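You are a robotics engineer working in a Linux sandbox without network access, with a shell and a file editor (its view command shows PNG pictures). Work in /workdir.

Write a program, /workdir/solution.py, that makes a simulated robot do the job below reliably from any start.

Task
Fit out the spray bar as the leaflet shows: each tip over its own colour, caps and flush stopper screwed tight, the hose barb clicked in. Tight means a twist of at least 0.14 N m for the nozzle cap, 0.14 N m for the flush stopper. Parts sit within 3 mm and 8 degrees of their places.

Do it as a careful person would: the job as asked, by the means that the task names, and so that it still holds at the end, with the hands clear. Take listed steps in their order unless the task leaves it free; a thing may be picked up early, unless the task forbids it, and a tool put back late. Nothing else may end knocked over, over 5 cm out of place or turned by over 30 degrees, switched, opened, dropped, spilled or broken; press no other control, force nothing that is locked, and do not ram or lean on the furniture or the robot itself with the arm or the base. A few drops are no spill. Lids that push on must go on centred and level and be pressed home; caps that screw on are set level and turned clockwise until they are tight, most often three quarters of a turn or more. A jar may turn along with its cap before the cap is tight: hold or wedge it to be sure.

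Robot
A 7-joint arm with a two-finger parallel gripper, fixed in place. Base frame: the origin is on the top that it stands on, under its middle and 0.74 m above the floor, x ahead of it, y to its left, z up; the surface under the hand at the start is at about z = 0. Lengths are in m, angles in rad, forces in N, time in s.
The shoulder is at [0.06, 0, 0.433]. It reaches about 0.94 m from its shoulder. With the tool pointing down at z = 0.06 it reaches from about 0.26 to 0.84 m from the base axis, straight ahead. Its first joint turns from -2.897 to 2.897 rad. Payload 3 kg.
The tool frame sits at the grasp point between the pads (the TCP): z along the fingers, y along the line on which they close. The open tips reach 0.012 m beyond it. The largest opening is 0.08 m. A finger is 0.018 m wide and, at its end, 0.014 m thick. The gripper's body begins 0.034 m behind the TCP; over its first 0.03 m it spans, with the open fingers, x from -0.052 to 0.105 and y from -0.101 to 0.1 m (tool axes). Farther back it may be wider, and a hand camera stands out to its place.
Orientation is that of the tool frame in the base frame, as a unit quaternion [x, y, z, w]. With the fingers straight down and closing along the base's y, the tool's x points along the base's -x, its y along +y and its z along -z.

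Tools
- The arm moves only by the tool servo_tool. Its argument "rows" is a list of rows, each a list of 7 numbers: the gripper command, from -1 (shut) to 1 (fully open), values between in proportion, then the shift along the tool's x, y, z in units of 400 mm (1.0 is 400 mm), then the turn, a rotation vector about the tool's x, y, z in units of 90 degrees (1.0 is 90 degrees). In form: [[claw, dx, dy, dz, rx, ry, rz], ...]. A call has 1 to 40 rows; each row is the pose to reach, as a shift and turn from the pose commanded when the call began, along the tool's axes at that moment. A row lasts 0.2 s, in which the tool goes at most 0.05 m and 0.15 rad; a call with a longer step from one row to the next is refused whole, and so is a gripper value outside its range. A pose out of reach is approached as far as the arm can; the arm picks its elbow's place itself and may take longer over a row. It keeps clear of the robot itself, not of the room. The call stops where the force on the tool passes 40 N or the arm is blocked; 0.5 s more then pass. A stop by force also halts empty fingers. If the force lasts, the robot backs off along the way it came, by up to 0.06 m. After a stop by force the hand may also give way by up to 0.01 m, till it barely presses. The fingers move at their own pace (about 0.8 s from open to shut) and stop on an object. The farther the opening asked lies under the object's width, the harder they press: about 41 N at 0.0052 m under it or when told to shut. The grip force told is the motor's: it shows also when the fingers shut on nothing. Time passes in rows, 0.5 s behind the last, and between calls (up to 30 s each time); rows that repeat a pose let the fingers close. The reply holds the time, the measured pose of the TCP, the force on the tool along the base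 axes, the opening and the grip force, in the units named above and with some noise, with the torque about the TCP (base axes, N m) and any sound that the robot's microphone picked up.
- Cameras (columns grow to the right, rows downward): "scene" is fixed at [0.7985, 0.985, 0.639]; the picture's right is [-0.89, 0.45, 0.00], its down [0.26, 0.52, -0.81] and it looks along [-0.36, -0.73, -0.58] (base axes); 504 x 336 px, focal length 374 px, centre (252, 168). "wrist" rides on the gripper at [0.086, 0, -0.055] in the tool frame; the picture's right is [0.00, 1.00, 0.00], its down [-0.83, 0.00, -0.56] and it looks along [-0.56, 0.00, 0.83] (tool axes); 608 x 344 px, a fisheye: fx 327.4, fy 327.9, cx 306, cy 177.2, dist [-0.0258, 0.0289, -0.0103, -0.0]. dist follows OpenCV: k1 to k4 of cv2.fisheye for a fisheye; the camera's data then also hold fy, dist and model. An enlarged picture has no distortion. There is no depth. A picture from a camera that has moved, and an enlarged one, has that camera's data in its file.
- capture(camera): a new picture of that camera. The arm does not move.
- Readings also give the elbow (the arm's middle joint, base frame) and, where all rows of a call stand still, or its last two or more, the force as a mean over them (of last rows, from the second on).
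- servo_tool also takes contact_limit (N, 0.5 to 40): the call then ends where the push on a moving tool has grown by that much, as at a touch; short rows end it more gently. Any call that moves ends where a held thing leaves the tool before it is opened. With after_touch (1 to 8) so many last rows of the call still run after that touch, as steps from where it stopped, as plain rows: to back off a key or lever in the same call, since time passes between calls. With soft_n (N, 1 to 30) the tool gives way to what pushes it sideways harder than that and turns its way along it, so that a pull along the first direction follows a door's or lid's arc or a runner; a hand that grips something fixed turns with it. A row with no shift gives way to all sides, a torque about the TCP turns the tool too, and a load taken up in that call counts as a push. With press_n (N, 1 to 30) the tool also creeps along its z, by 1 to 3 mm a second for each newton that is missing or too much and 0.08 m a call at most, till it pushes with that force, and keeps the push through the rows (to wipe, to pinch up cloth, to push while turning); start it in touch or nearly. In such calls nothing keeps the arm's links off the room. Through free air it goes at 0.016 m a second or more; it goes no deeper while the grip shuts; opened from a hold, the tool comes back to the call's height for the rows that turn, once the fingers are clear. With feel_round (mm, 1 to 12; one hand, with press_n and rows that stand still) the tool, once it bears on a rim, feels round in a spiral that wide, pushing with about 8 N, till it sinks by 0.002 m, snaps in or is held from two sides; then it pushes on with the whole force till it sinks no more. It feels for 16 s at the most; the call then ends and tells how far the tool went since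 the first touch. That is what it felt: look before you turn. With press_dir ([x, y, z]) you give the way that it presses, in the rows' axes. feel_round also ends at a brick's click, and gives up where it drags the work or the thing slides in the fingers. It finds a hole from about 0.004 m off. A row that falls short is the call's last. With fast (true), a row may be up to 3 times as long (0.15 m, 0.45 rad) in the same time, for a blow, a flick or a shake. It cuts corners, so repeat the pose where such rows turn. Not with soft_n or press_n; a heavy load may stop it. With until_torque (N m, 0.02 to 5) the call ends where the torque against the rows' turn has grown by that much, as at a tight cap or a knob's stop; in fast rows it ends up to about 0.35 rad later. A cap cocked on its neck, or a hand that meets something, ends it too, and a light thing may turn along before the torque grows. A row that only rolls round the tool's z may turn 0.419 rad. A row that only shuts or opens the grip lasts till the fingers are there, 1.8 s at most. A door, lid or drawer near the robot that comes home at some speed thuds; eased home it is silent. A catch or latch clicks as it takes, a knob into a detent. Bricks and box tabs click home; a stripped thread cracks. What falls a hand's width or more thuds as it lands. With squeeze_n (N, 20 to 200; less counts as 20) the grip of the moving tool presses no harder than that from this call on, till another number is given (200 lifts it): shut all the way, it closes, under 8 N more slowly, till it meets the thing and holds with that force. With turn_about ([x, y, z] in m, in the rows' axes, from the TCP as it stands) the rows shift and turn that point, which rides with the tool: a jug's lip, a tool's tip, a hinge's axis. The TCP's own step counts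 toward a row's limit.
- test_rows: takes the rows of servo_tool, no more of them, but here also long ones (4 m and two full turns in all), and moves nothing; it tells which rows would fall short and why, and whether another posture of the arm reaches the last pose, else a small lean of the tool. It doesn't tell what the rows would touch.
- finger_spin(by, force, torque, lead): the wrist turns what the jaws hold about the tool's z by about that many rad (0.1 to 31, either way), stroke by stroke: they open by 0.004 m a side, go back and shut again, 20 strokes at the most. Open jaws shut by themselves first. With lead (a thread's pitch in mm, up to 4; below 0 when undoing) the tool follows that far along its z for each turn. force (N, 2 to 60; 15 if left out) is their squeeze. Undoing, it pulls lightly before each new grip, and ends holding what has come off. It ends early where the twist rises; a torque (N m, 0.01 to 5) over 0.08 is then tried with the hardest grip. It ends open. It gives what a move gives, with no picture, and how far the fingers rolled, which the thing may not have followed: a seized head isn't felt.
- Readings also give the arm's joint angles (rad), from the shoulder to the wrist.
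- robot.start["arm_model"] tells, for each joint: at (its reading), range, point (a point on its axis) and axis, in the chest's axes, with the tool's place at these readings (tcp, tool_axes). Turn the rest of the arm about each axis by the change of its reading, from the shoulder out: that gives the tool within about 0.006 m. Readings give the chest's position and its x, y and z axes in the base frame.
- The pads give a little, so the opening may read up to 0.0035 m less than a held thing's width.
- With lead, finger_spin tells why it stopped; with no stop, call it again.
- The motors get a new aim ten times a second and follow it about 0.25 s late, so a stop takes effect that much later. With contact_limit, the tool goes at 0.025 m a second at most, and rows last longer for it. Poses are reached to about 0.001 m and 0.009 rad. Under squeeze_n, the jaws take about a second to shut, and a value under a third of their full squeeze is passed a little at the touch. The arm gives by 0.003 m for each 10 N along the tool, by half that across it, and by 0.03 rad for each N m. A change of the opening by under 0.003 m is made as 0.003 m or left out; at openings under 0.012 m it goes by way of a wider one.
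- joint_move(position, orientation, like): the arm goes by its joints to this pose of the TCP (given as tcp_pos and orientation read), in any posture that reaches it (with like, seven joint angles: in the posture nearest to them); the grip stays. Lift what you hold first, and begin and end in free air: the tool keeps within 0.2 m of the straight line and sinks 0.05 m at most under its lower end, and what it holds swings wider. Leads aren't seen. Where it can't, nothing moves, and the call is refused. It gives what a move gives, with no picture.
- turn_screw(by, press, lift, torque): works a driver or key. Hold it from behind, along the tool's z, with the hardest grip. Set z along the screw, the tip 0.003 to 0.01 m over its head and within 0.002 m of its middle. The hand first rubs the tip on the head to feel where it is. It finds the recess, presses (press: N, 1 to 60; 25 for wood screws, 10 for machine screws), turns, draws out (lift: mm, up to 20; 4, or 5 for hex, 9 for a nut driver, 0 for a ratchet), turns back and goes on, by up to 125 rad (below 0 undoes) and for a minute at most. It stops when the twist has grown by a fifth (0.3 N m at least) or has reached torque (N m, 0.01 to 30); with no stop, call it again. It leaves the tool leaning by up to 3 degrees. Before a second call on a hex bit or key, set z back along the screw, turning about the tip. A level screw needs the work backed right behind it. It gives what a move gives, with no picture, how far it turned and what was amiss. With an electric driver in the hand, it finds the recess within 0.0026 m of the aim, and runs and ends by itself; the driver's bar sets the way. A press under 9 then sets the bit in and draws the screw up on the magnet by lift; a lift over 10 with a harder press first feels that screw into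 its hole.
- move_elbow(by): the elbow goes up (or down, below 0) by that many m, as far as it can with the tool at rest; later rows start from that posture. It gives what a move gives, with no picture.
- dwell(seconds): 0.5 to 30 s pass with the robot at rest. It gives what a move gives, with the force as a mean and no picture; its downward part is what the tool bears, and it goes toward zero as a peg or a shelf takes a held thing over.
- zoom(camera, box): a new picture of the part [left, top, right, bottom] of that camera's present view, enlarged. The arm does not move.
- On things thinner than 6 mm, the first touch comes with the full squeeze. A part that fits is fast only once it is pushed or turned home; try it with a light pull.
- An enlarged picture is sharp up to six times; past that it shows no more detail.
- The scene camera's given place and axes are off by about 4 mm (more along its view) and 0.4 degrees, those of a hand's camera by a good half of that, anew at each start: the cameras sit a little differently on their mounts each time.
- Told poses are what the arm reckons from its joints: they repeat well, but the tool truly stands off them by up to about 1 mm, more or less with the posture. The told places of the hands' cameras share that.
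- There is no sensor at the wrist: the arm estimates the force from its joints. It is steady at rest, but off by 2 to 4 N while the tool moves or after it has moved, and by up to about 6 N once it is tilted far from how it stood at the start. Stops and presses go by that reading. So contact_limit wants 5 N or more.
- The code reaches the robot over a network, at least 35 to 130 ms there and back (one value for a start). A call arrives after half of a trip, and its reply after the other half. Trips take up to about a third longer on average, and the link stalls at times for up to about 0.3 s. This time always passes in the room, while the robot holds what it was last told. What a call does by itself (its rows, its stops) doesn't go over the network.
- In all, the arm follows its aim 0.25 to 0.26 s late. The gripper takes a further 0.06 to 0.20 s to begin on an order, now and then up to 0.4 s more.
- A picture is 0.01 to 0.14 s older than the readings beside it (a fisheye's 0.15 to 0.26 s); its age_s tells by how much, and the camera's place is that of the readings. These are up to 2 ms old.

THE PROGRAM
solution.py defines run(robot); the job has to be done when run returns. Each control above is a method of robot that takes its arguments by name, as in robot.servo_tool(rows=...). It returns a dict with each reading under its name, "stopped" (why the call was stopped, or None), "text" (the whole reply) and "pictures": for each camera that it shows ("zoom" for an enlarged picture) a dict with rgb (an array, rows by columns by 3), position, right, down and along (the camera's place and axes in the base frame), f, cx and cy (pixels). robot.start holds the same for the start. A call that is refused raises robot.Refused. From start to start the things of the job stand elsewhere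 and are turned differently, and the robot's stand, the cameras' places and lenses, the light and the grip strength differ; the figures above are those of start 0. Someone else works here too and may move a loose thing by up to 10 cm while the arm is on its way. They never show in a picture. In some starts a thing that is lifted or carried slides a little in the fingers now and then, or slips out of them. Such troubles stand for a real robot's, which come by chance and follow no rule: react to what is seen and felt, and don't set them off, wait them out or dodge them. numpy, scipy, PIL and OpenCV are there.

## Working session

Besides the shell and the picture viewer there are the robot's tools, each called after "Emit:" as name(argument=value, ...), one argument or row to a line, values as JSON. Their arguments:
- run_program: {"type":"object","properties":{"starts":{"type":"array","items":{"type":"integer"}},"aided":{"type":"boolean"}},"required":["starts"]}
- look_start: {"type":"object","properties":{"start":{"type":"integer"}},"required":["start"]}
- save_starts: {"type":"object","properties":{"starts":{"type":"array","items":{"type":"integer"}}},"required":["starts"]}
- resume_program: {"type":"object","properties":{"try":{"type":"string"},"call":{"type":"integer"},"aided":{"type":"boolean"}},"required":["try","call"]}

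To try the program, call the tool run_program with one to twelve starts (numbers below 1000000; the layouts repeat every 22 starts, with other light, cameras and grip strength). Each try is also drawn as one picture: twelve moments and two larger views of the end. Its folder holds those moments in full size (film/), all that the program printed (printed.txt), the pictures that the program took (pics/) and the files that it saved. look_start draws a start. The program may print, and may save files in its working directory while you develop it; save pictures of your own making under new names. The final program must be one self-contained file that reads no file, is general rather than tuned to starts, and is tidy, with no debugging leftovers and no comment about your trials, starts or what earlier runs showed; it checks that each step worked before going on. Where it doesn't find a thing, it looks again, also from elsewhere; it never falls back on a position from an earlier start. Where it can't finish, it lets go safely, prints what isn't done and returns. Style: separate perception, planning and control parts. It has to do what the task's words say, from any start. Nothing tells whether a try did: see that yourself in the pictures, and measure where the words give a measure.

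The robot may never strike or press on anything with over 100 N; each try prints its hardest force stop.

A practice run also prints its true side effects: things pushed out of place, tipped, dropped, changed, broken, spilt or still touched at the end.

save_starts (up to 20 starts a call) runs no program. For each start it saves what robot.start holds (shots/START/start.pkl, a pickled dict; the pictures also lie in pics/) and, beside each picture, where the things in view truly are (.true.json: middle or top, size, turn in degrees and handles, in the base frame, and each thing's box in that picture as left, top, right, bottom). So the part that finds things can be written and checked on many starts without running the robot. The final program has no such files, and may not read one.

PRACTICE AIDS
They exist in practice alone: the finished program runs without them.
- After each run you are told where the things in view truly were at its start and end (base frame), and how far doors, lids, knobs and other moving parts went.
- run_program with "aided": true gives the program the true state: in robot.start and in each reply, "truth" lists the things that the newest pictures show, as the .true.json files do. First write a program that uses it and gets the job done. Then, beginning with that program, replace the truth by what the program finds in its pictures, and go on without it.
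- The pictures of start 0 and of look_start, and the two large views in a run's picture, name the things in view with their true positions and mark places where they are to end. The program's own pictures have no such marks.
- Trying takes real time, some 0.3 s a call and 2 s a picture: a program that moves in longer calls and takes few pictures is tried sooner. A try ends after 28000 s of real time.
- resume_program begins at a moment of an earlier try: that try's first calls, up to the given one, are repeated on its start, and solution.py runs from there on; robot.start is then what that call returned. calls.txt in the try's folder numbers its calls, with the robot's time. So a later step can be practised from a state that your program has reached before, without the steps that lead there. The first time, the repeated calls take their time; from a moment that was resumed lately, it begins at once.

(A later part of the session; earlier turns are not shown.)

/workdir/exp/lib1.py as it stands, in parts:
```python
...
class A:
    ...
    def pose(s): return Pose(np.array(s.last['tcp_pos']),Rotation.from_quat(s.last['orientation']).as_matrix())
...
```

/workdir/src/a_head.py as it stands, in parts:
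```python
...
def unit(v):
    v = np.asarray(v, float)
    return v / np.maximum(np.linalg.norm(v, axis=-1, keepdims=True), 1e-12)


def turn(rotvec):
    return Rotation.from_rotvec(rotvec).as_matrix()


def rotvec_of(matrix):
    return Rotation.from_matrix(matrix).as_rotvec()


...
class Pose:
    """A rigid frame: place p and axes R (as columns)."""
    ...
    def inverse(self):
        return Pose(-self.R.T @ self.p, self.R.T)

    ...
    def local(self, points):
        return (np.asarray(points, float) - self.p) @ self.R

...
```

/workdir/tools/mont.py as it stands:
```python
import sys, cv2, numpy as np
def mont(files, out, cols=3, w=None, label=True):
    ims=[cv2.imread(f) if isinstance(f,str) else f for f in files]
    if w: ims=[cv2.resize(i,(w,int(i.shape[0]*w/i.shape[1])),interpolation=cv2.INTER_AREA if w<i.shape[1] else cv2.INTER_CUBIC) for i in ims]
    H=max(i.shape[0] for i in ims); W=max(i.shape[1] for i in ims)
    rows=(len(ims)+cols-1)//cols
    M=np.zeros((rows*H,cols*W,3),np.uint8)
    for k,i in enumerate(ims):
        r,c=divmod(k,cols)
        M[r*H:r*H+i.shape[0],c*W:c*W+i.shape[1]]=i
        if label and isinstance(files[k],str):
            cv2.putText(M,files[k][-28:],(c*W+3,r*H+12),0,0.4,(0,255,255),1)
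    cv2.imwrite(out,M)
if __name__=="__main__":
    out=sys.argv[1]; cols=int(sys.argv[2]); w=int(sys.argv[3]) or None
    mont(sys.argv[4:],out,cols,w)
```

View /tmp/m.png

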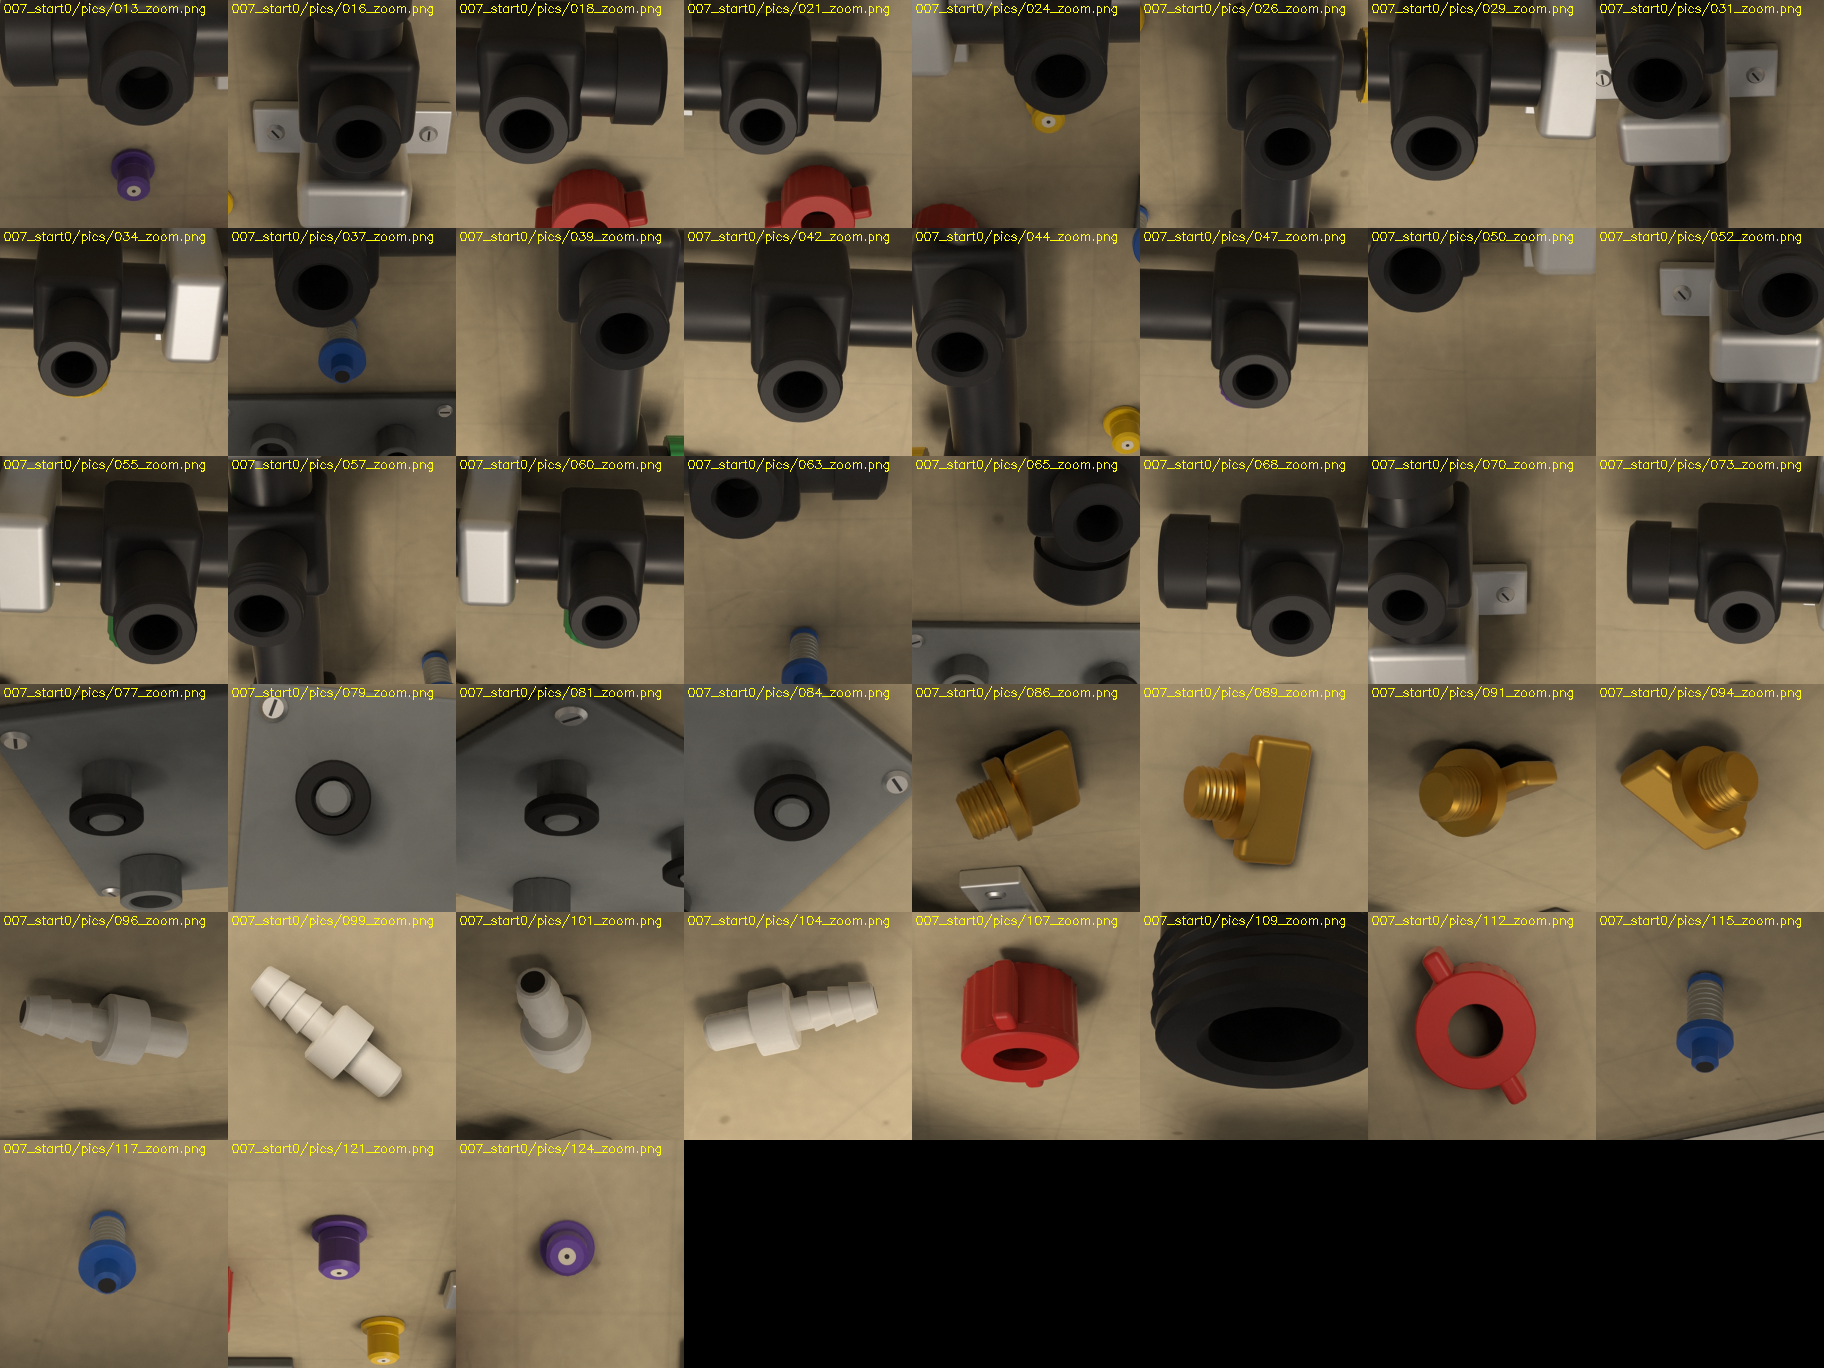

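View /tmp/m2.png

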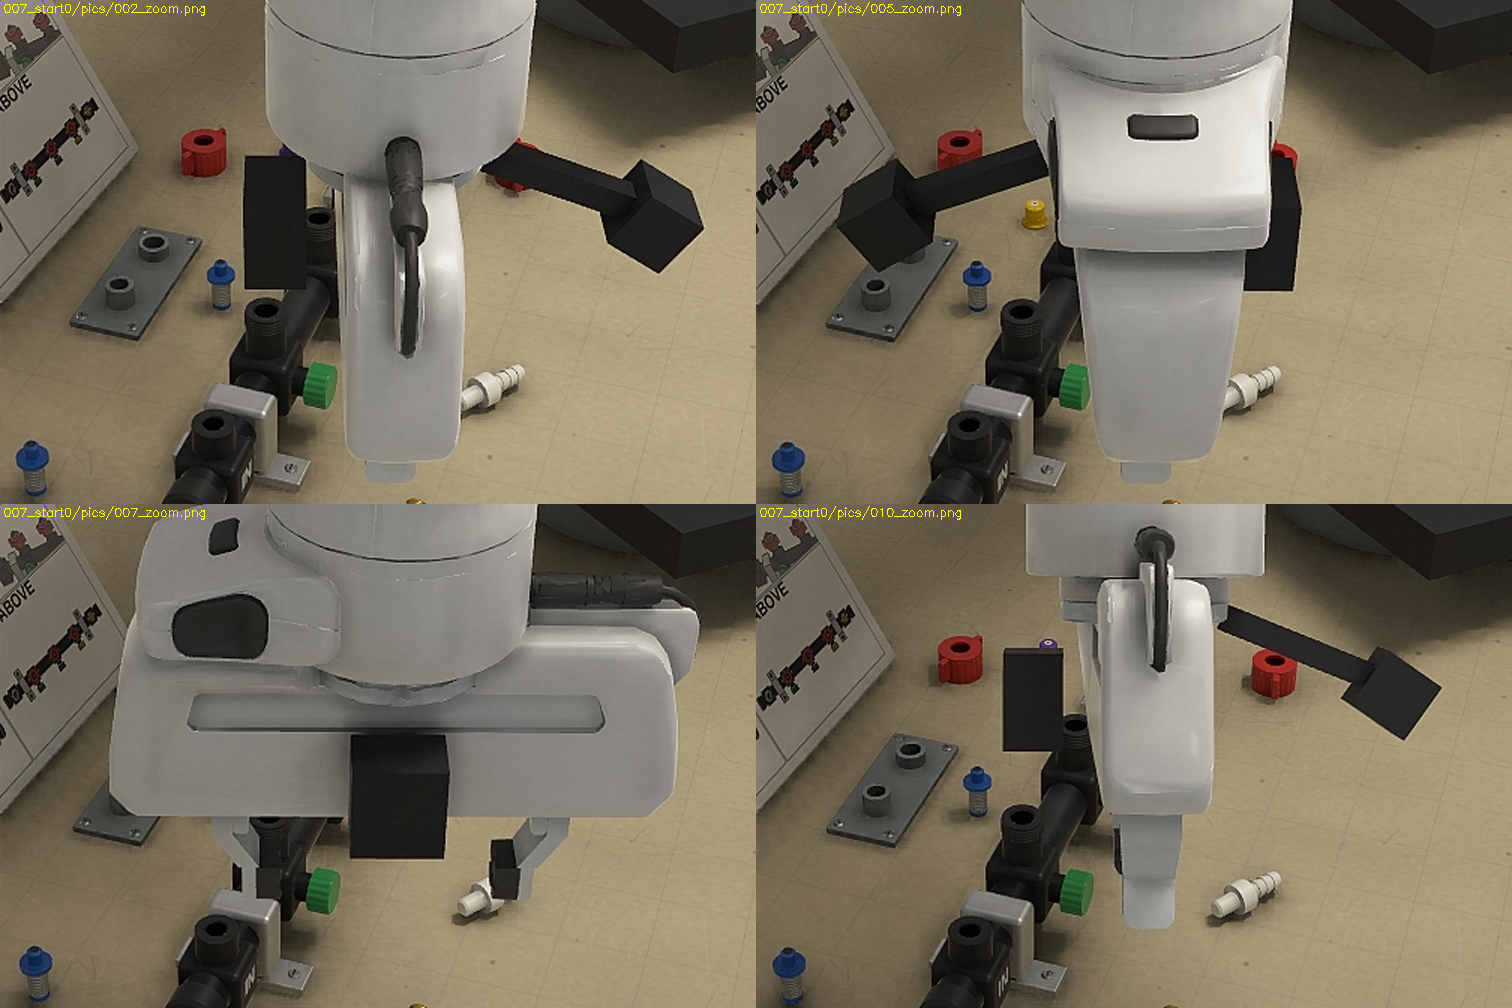

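```bash
cd /workdir; cat > /tmp/t.py <<'EOF'
exec(open('src/a_head.py').read())
import pickle
np.set_printoptions(precision=4,suppress=True,linewidth=170)
L=pickle.load(open('runs/007_start0/log.pkl','rb'))
for l in L:
    b=[x for x in (l['truth'] or []) if x['name']=='hose barb']
    if b: print(l['tag'],l['arm']['clock'],b[0]['centre'],b[0]['yaw'],b[0]['tilt'],end=' | ')
print()
l=L[3]; c=l['pic']; T=Pose(np.array(l['arm']['tcp_pos']),Rotation.from_quat(l['arm']['orientation']).as_matrix())
def bp(u,v,y):
    u=(u-756)/1.5; v=(v-504)/1.5
    d=c['along']+c['right']*(u-c['cx'])/c['f']+c['down']*(v-c['cy'])/c['f']
    o=T.local(c['position']); d=d@T.R; return (o+d*(y-o[1])/d[1])[[0,2]]*1000
print(T.local(c['position']))
for n,u,v,y in (('tipL',1123,927,.054),('tipR',1174,927,.054),('fingerTopL',1118,815,.06),('fingerTopR',1182,815,.06),('blockBL',1003,751,.017),('blockBR',1063,751,.017),('blockTL',1004,654,.017),('cam low',1404,740,.0125),('cam right',1441,689,.0125),('cam left',1342,696,.0125),('cam top',1378,646,.0125),('handBL',1100,812,.095),('handBR',1212,812,.095),('l7L',1028,574,0),('l7R',1264,574,0),('arm',1222,620,0)):
    print(n,bp(u,v,y))
EOF
python3 /tmp/t.py
```

```text
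hand 3.0 [0.38, 0.376, 0.009] -170.0 90 | hand 8.4 [0.38, 0.376, 0.009] -170.0 90 | hand 11.7 [0.38, 0.376, 0.009] -170.0 90 | hand 14.6 [0.38, 0.376, 0.009] -170.0 90 | portF 18.4 [0.38, 0.376, 0.009] -170.0 90 | portF 21.5 [0.38, 0.376, 0.009] -170.0 90 | portF 25.0 [0.38, 0.376, 0.009] -170.0 90 | portF 27.3 [0.38, 0.376, 0.009] -170.0 90 | portY 32.7 [0.38, 0.376, 0.009] -170.0 90 | portY 36.0 [0.38, 0.376, 0.009] -170.0 90 | portY 39.4 [0.38, 0.376, 0.009] -170.0 90 | portY 42.5 [0.38, 0.376, 0.009] -170.0 90 | portY 45.5 [0.38, 0.376, 0.009] -170.0 90 | portP 51.3 [0.38, 0.376, 0.009] -170.0 90 | portP 54.6 [0.38, 0.376, 0.009] -170.0 90 | portP 58.0 [0.38, 0.376, 0.009] -170.0 90 | portP 61.1 [0.38, 0.376, 0.009] -170.0 90 | portP 64.2 [0.38, 0.376, 0.009] -170.0 90 | portG 69.8 [0.38, 0.376, 0.009] -170.0 90 | portG 73.2 [0.38, 0.376, 0.009] -170.0 90 | portG 76.5 [0.38, 0.376, 0.009] -170.0 90 | portG 79.7 [0.38, 0.376, 0.009] -170.0 90 | portG 82.7 [0.38, 0.376, 0.009] -170.0 90 | portI 88.3 [0.38, 0.376, 0.009] -170.0 90 | portI 91.6 [0.38, 0.376, 0.009] -170.0 90 | portI 94.9 [0.38, 0.376, 0.009] -170.0 90 | portI 98.1 [0.38, 0.376, 0.009] -170.0 90 | portI 101.3 [0.38, 0.376, 0.009] -170.0 90 | seal 108.7 [0.38, 0.376, 0.009] -170.0 90 | seal 111.3 [0.38, 0.376, 0.009] -170.0 90 | seal 113.7 [0.38, 0.376, 0.009] -170.0 90 | seal 117.8 [0.38, 0.376, 0.009] -170.0 90 | stopper 122.8 [0.38, 0.376, 0.009] -170.0 90 | stopper 125.7 [0.38, 0.376, 0.009] -170.0 90 | stopper 128.9 [0.38, 0.376, 0.009] -170.0 90 | stopper 133.7 [0.38, 0.376, 0.009] -170.0 90 | barb 138.5 [0.38, 0.376, 0.009] -170.0 90 | barb 141.8 [0.38, 0.373, 0.009] -79.0 90 | barb 145.4 [0.38, 0.373, 0.009] -79.0 90 | barb 149.9 [0.38, 0.373, 0.009] -79.0 90 | cap 155.6 [0.38, 0.373, 0.009] -79.0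 90 | cap 157.3 [0.38, 0.373, 0.009] -79.0 90 | cap 162.7 [0.38, 0.373, 0.009] -79.0 90 | strainer 168.0 [0.38, 0.373, 0.009] -79.0 90 | strainer 170.4 [0.38, 0.373, 0.009] -79.0 90 | tip 178.4 [0.38, 0.373, 0.009] -79.0 90 | tip 183.7 [0.38, 0.373, 0.009] -79.0 90 | 
[-0.0271  0.6394 -0.1274]
tipL [-4.7912  7.5906]
tipR [12.807  7.624]
fingerTopL [ -6.8111 -32.5199]
fingerTopR [ 14.8768 -32.4783]
blockBL [-47.0341 -49.0383]
blockBR [-25.2885 -48.9963]
blockTL [-46.4725 -84.2329]
cam low [ 99.1092 -52.2329]
cam right [112.1504 -70.8757]
cam left [ 76.214  -68.3909]
cam top [ 88.9411 -86.5592]
handBL [-13.7693 -39.2304]
handBR [ 21.8841 -39.162 ]
l7L [ -38.0068 -112.4956]
l7R [  48.7974 -112.3254]
arm [ 33.5066 -95.456 ]
```

```bash
cd /workdir; cat > exp/view0.py <<'EOF'
class View0:
    def __init__(s,l,dx=np.zeros(6)):
        c=l['pic']; s.rgb=c['rgb']; s.f=c['f']; s.c=np.array([c['cx'],c['cy']])
        R=Rotation.from_matrix(np.array([c['right'],c['down'],c['along']]).T).as_matrix()
        s.told=Pose(np.array(c['position']),R); s.set(dx)
        s.tool=Pose(np.array(l['arm']['tcp_pos']),Rotation.from_quat(l['arm']['orientation']).as_matrix())
    def set(s,dx): s.cam=s.told@Pose(np.array(dx[:3]),turn(dx[3:]))
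    def project(s,P):
        d=s.cam.local(P); return d[...,:2]/d[...,2:]*s.f+s.c
    def ray(s,uv): return s.cam.R@np.append((np.array(uv)-s.c)/s.f,1)
    def onz(s,uv,z):
        d=s.ray(uv); return s.cam.p+d*(z-s.cam.p[2])/d[2]
def circ(c,r,n=90):
    a=np.arange(n)*2*np.pi/n; return np.array(c)+r*np.stack([np.cos(a),np.sin(a),0*a],1)
EOF
cat > /tmp/t.py <<'EOF'
exec(open('src/a_head.py').read()+open('exp/view0.py').read())
import pickle
from tools.mont import mont
np.set_printoptions(precision=4,suppress=True,linewidth=170)
L=[l for l in pickle.load(open('runs/007_start0/log.pkl','rb')) if l['tag'].startswith('port')]
obs=[];ims=[]
print([ (View0(l).tool.inverse()@View0(l).told).p for l in L[:4]], (View0(L[0]).tool.inverse()@View0(L[0]).told).R)
for l in L:
    v=View0(l); g=cv2.GaussianBlur(v.rgb.astype(np.float32).mean(2),(0,0),1.2)
    dt=cv2.distanceTransform((g<14).astype(np.uint8),cv2.DIST_L2,5); y,x=np.unravel_index(dt.argmax(),dt.shape)
    if l['tag']=='portF' and dt.max()<30: print('weak')
    c=np.array([x,y],float); rad=dt.max()
    a=np.arange(72)*2*np.pi/72; D=np.stack([np.cos(a),np.sin(a)],1)
    t=np.arange(0.6*rad,1.7*rad,0.25); P=c+D[:,None]*t[None,:,None]
    pr=ndimage.map_coordinates(g,[P[...,1],P[...,0]],order=3,mode='nearest'); gr=np.gradient(np.log(pr+8),axis=1)
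    pts=c+D*t[gr.argmax(1)][:,None]
    obs.append((v,l['tag'][-1],pts))
    im=cv2.convertScaleAbs(v.rgb[:,:,::-1],alpha=3).copy()
    for p in pts: cv2.circle(im,tuple(np.round(p).astype(int)),1,(0,0,255),-1)
    ims.append(cv2.getRectSubPix(im,(260,260),(float(x),float(y))))
mont(ims,'/tmp/m.png',7)
names='FYPGI'
x0=np.concatenate([np.zeros(6)]+[np.append(next(v.onz(p.mean(0),0.07) for v,k,p in obs if k==n),0.006) for n in names])
def res(x,per=False):
    out=[]
    for v,k,p in obs:
        v.set(x[:6]); c=x[6+4*names.index(k):][:4]
        d=(v.cam.R@np.c_[(p-v.c)/v.f,np.ones(len(p))].T).T; W=v.cam.p+d*((c[2]-v.cam.p[2])/d[:,2])[:,None]
        e=(np.linalg.norm(W[:,:2]-c[:2],axis=1)-c[3])*1000; out.append(e)
        if per:
            U=unit(W[:,:2]-c[:2]); s=least_squares(lambda z:np.c_[U,np.ones(len(U))]@z-e,np.zeros(3),loss='cauchy',f_scale=0.05).x; print(k,s.round(2),np.median(np.abs(e-np.c_[U,np.ones(len(U))]@s)).round(3))
    return np.concatenate(out+[x[:3]/0.002*0.3,x[3:6]/0.004*0.3])
r=least_squares(res,x0,loss='cauchy',f_scale=0.15,x_scale=0.001); x=r.x
print(x[:6]); print(x[6:].reshape(5,4)); res(x,True); print(np.linalg.norm(np.diff(x[6:].reshape(5,4)[:,:2],axis=0),axis=1))
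EOF
PYTHONPATH=. python3 /tmp/t.py
```

```text
Traceback (most recent call last):
  File "/tmp/t.py", line 1, in <module>
    exec(open('src/a_head.py').read()+open('exp/view0.py').read())
    ~~~~^^^^^^^^^^^^^^^^^^^^^^^^^^^^^^^^^^^^^^^^^^^^^^^^^^^^^^^^^^
  File "<string>", line 10, in <module>
ModuleNotFoundError: No module named 'cv2'
```

View /tmp/m.png

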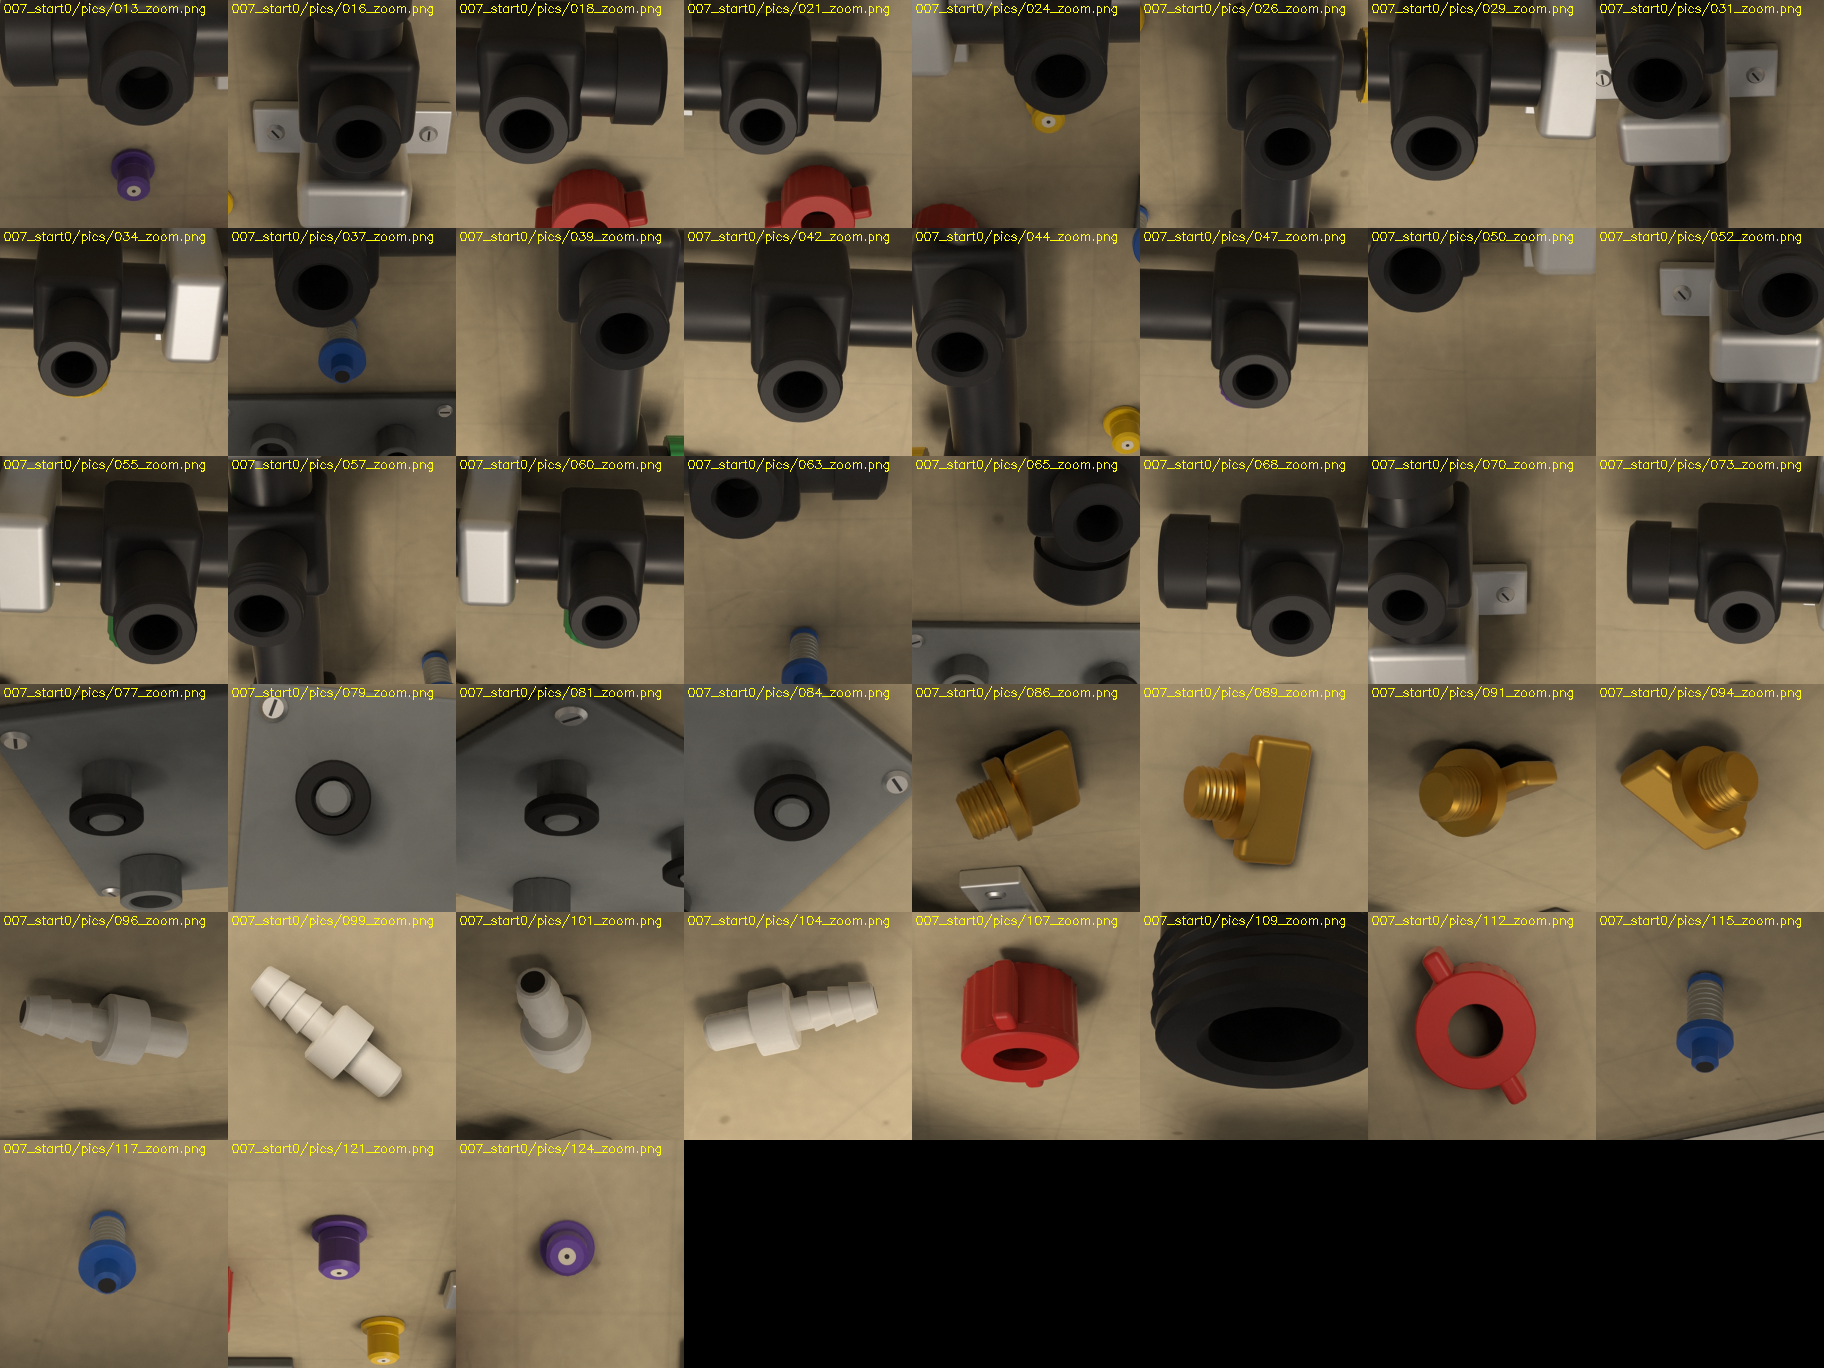

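```bash
cd /workdir; PYTHONPATH=$PYTHONPATH:. python3 /tmp/t.py
```

```text
[array([ 0.0855, -0.0008, -0.0552]), array([ 0.0864,  0.0004, -0.0547]), array([ 0.0856,  0.0011, -0.0548]), array([ 0.0858,  0.0008, -0.0549])] [[-0.0011 -0.8271 -0.562 ]
 [ 1.     -0.0011 -0.0003]
 [-0.0004 -0.562   0.8271]]
[ 0.0018  0.0014 -0.0002 -0.0011 -0.0007 -0.0002]
[[0.3155 0.1521 0.0652 0.0061]
 [0.3706 0.2073 0.0786 0.006 ]
 [0.4345 0.271  0.0786 0.006 ]
 [0.4982 0.3347 0.0786 0.006 ]
 [0.5535 0.3899 0.0647 0.005 ]]
F [ 0.06 -0.02 -0.01] 0.014
F [-0.46  0.15 -0.05] 0.018
F [-0.16 -0.05 -0.02] 0.014
F [0.14 0.04 0.01] 0.015
Y [-0.24 -0.24 -0.01] 0.013
Y [ 0.11  0.23 -0.03] 0.015
Y [-0.04 -0.09 -0.02] 0.013
Y [0.13 0.08 0.01] 0.014
Y [-0.18 -0.09  0.  ] 0.019
P [-0.06  0.01  0.02] 0.011
P [ 0.01  0.02 -0.02] 0.018
P [ 0.03  0.16 -0.01] 0.011
P [ 0.03 -0.12 -0.  ] 0.014
P [ 0.04 -0.09  0.01] 0.014
G [ 0.05  0.23 -0.01] 0.013
G [ 0.07 -0.02 -0.01] 0.021
G [ 0.22 -0.31 -0.04] 0.009
G [ 0.   -0.08 -0.02] 0.016
G [-0.11  0.03 -0.  ] 0.014
I [-0.16 -0.02  0.02] 0.013
I [ 0.15 -0.04  0.01] 0.014
I [ 0.03 -0.02 -0.01] 0.01
I [-0.09  0.01 -0.01] 0.013
I [ 0.06  0.06 -0.  ] 0.014
[0.078  0.0902 0.0901 0.0781]
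```

```bash
cd /workdir
cat > /tmp/t.py <<'EOF'
exec(open('src/a_head.py').read()+open('exp/view0.py').read())
import pickle
from tools.mont import mont
np.set_printoptions(precision=2,suppress=True,linewidth=170)
DX=np.array([0.0018,0.0014,-0.0002,-0.0011,-0.0007,-0.0002])
L=pickle.load(open('runs/007_start0/log.pkl','rb'))
ims=[]
for tag,idx in (('stopper',(0,1)),('barb',(1,3)),('cap',(0,2)),('strainer',(0,)),('tip',(0,)),('seal',(0,))):
    ls=[l for l in L if l['tag']==tag]
    for i in idx: ims.append(cv2.convertScaleAbs(ls[i]['pic']['rgb'][:,:,::-1],alpha=1.4))
mont(ims,'/tmp/m.png',3,500)
for s in range(22):
    d=pickle.load(open(f'shots/{s}/start.pkl','rb')); v=View0(dict(pic=d['pictures']['wrist'],arm=d)); m=v.tool.inverse()@v.told
    if s<8: print(m.p*1000,m.R[:,2]*1000,m.R[:,0]*1000,{k:d['pictures']['wrist'][k] for k in ('f','cx','cy','fy')})
EOF
export PYTHONPATH=$PYTHONPATH:.; python3 /tmp/t.py
```

```text
[ 86.1  -0.7 -54.7] [-560.97   -0.57  827.83] [  -0.82 1000.      0.13] {'f': 327.4, 'cx': 306.0, 'cy': 177.2, 'fy': 327.9}
[ 85.2   -0.87 -54.6 ] [-561.31    0.62  827.61] [   0.49 1000.     -0.41] {'f': 327.4, 'cx': 306.0, 'cy': 177.2, 'fy': 327.9}
[ 86.3  -0.4 -54.7] [-561.79    0.5   827.28] [   0.56 1000.     -0.22] {'f': 327.4, 'cx': 306.0, 'cy': 177.2, 'fy': 327.9}
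[ 86.09  -0.47 -54.57] [-561.85    1.35  827.24] [   0.7  1000.     -1.16] {'f': 327.4, 'cx': 306.0, 'cy': 177.2, 'fy': 327.9}
[ 86.1  -0.5 -54.7] [-563.16    0.75  826.35] [   0.2  1000.     -0.76] {'f': 327.4, 'cx': 306.0, 'cy': 177.2, 'fy': 327.9}
[ 84.69   0.04 -54.87] [-561.44   -0.65  827.52] [  -0.02 1000.      0.77] {'f': 327.4, 'cx': 306.0, 'cy': 177.2, 'fy': 327.9}
[ 86.5    0.87 -54.8 ] [-562.56   -2.01  826.75] [  -0.92 1000.      1.81] {'f': 327.4, 'cx': 306.0, 'cy': 177.2, 'fy': 327.9}
[ 86.1  -0.2 -55. ] [-562.38    0.58  826.88] [   1.31 1000.      0.19] {'f': 327.4, 'cx': 306.0, 'cy': 177.2, 'fy': 327.9}
```

View /tmp/m.png

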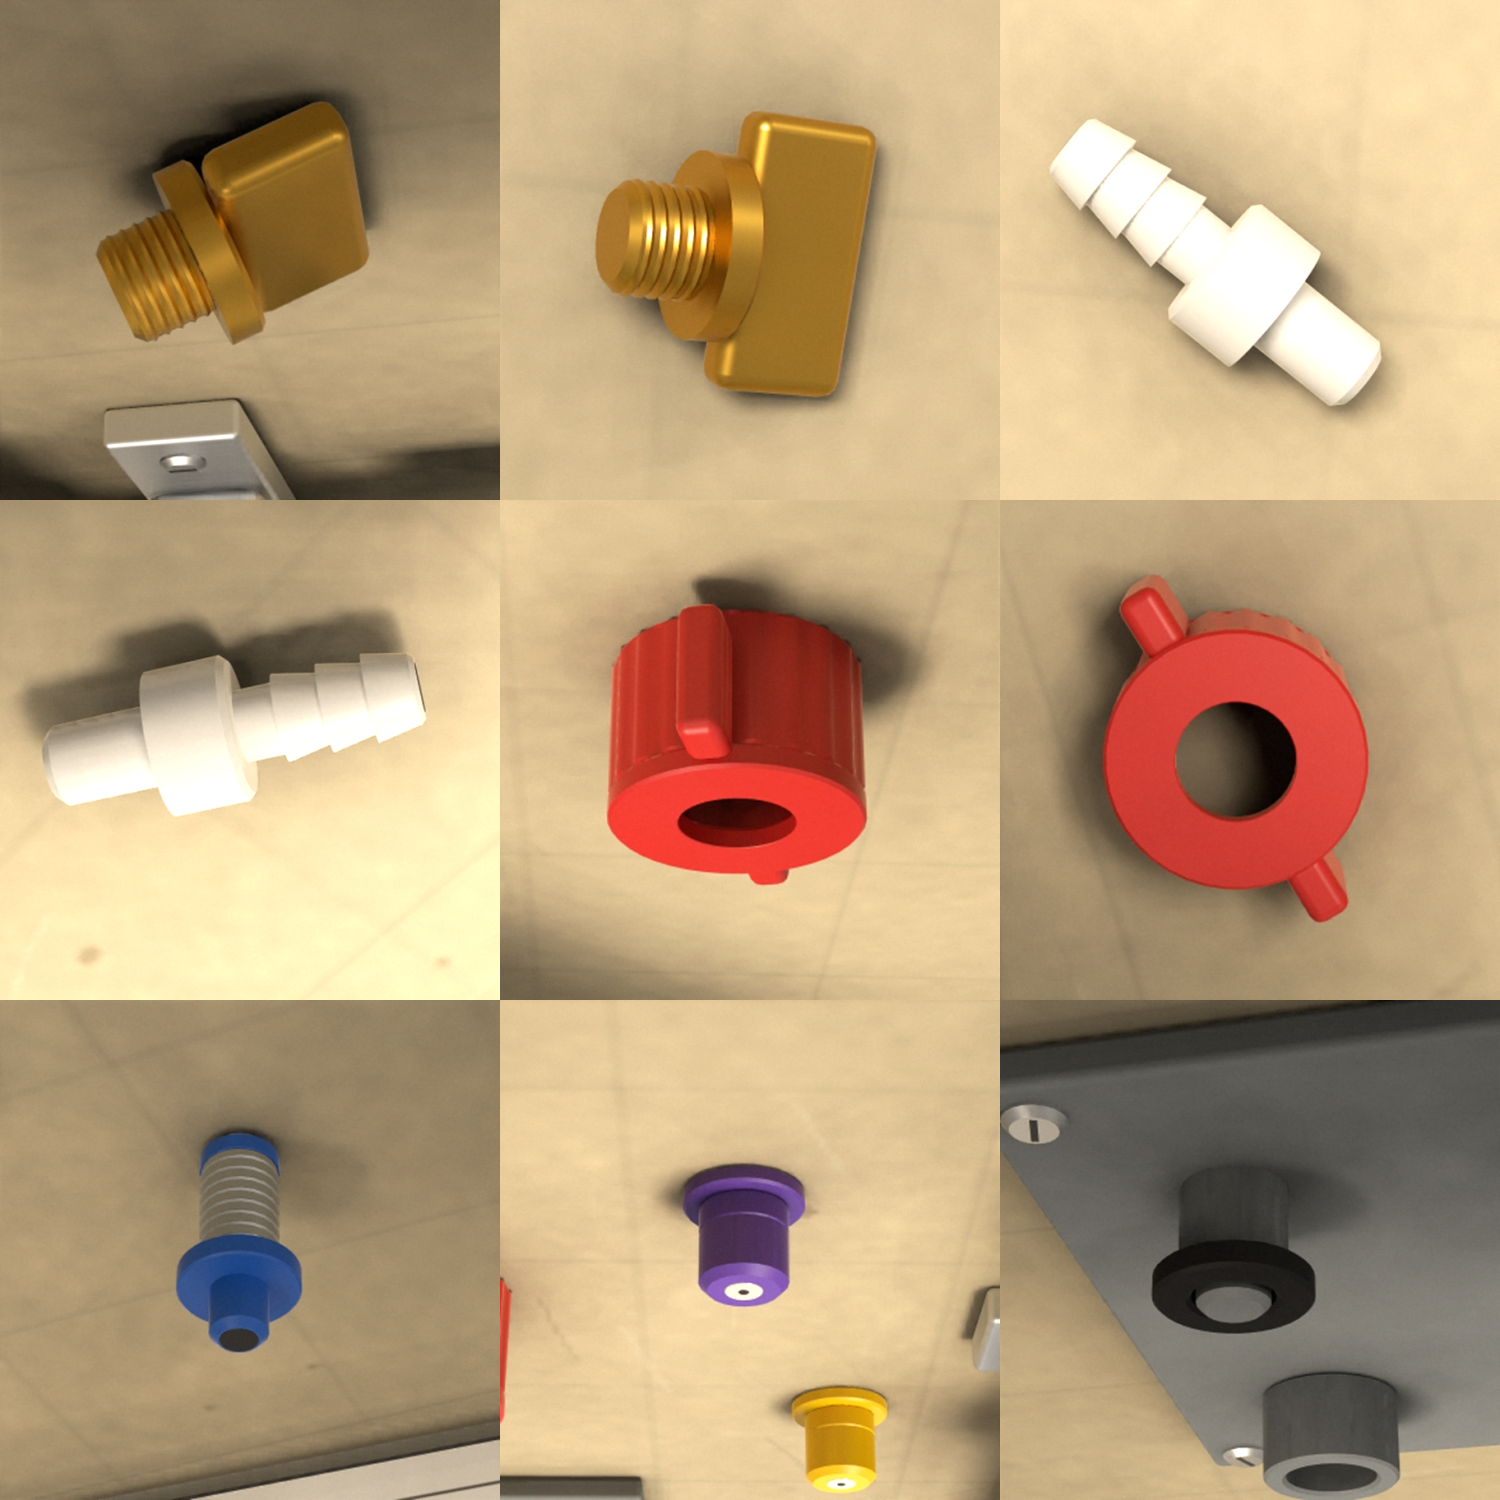

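```bash
cd /workdir; cat > /tmp/t.py <<'EOF'
exec(open('src/a_head.py').read()+open('exp/view0.py').read())
import pickle
np.set_printoptions(precision=2,suppress=True,linewidth=170)
L=pickle.load(open('runs/007_start0/log.pkl','rb'))[4:]
A=[];b=[];Rs=[]
for l in L:
    v=View0(l); A.append(np.c_[v.told.R,np.eye(3)]); b.append(v.tool.p-v.told.p); Rs.append(v.tool.R.T@v.told.R)
x=np.linalg.lstsq(np.vstack(A),np.concatenate(b),rcond=None)[0]; Rm=Rotation.from_matrix(Rs).mean().as_matrix()
print(x*1000,-Rm@x[:3]*1000,Rm*1000)
for l,a,bb,R in list(zip(L,A,b,Rs))[::2]:
    print(l['tag'],View0(l).tool.p,(bb-a[:,:3]@(-Rm.T@np.array([0.086,0,-0.055])))*1000,rotvec_of(R@Rm.T)*1000)
EOF
python3 /tmp/t.py
```

```text
[ 0.04 40.13 93.15  0.52  0.7  -0.28] [ 85.57   0.02 -54.47] [[  -0.75 -826.94 -562.29]
 [1000.     -0.67   -0.34]
 [  -0.1  -562.29  826.94]]
portF [0.31 0.14 0.14] [ 0.28  0.95 -0.17] [-0.3   0.37  0.36]
portF [0.32 0.14 0.14] [0.95 0.46 0.14] [-0.56 -0.28  2.27]
portY [0.37 0.2  0.15] [0.49 1.29 0.09] [ 0.1   0.91 -0.22]
portY [0.37 0.19 0.15] [0.82 0.59 0.34] [-1.7  -1.56  0.44]
portY [0.42 0.15 0.24] [1.11 0.58 0.17] [-0.23 -0.39 -3.34]
portP [0.45 0.26 0.15] [0.19 0.28 0.46] [-1.21  0.07  1.08]
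portP [0.45 0.27 0.15] [ 0.59  0.86 -0.  ] [ 1.28 -1.2   1.64]
portG [0.52 0.33 0.15] [-0.02  0.97  0.23] [-0.41  1.56 -1.66]
portG [0.52 0.33 0.15] [0.88 0.64 0.46] [ 0.87 -0.07  2.22]
portG [0.57 0.29 0.23] [1.   0.31 0.05] [-0.51 -0.86 -1.76]
portI [0.57 0.38 0.14] [0.29 0.32 0.22] [-0.16 -0.4   0.95]
portI [0.58 0.39 0.14] [1.02 0.98 0.28] [ 1.02 -0.96  1.86]
seal [0.58 0.53 0.09] [0.25 1.4  0.35] [ 0.88  1.14 -0.27]
seal [0.55 0.48 0.09] [0.17 0.54 0.  ] [0.88 2.74 1.72]
stopper [0.44 0.5  0.09] [0.08 1.12 0.21] [ 1.11  0.02 -2.36]
stopper [0.41 0.45 0.09] [-0.14  0.88 -0.  ] [0.38 0.73 0.31]
barb [0.35 0.42 0.08] [0.29 1.09 0.19] [-0.31  1.72 -1.25]
barb [0.32 0.38 0.08] [-0.24  0.4   0.21] [-0.08  0.87 -0.21]
cap [0.31 0.26 0.1 ] [ 1.07  1.38 -0.4 ] [ 0.47 -0.4  -0.02]
cap [0.26 0.2  0.14] [0.11 0.66 0.51] [-0.01  0.13 -0.39]
strainer [0.65 0.39 0.16] [0.02 0.79 0.52] [1.06 0.64 1.82]
tip [0.38 0.11 0.16] [0.32 0.84 0.43] [-0.51 -0.51 -0.77]
```

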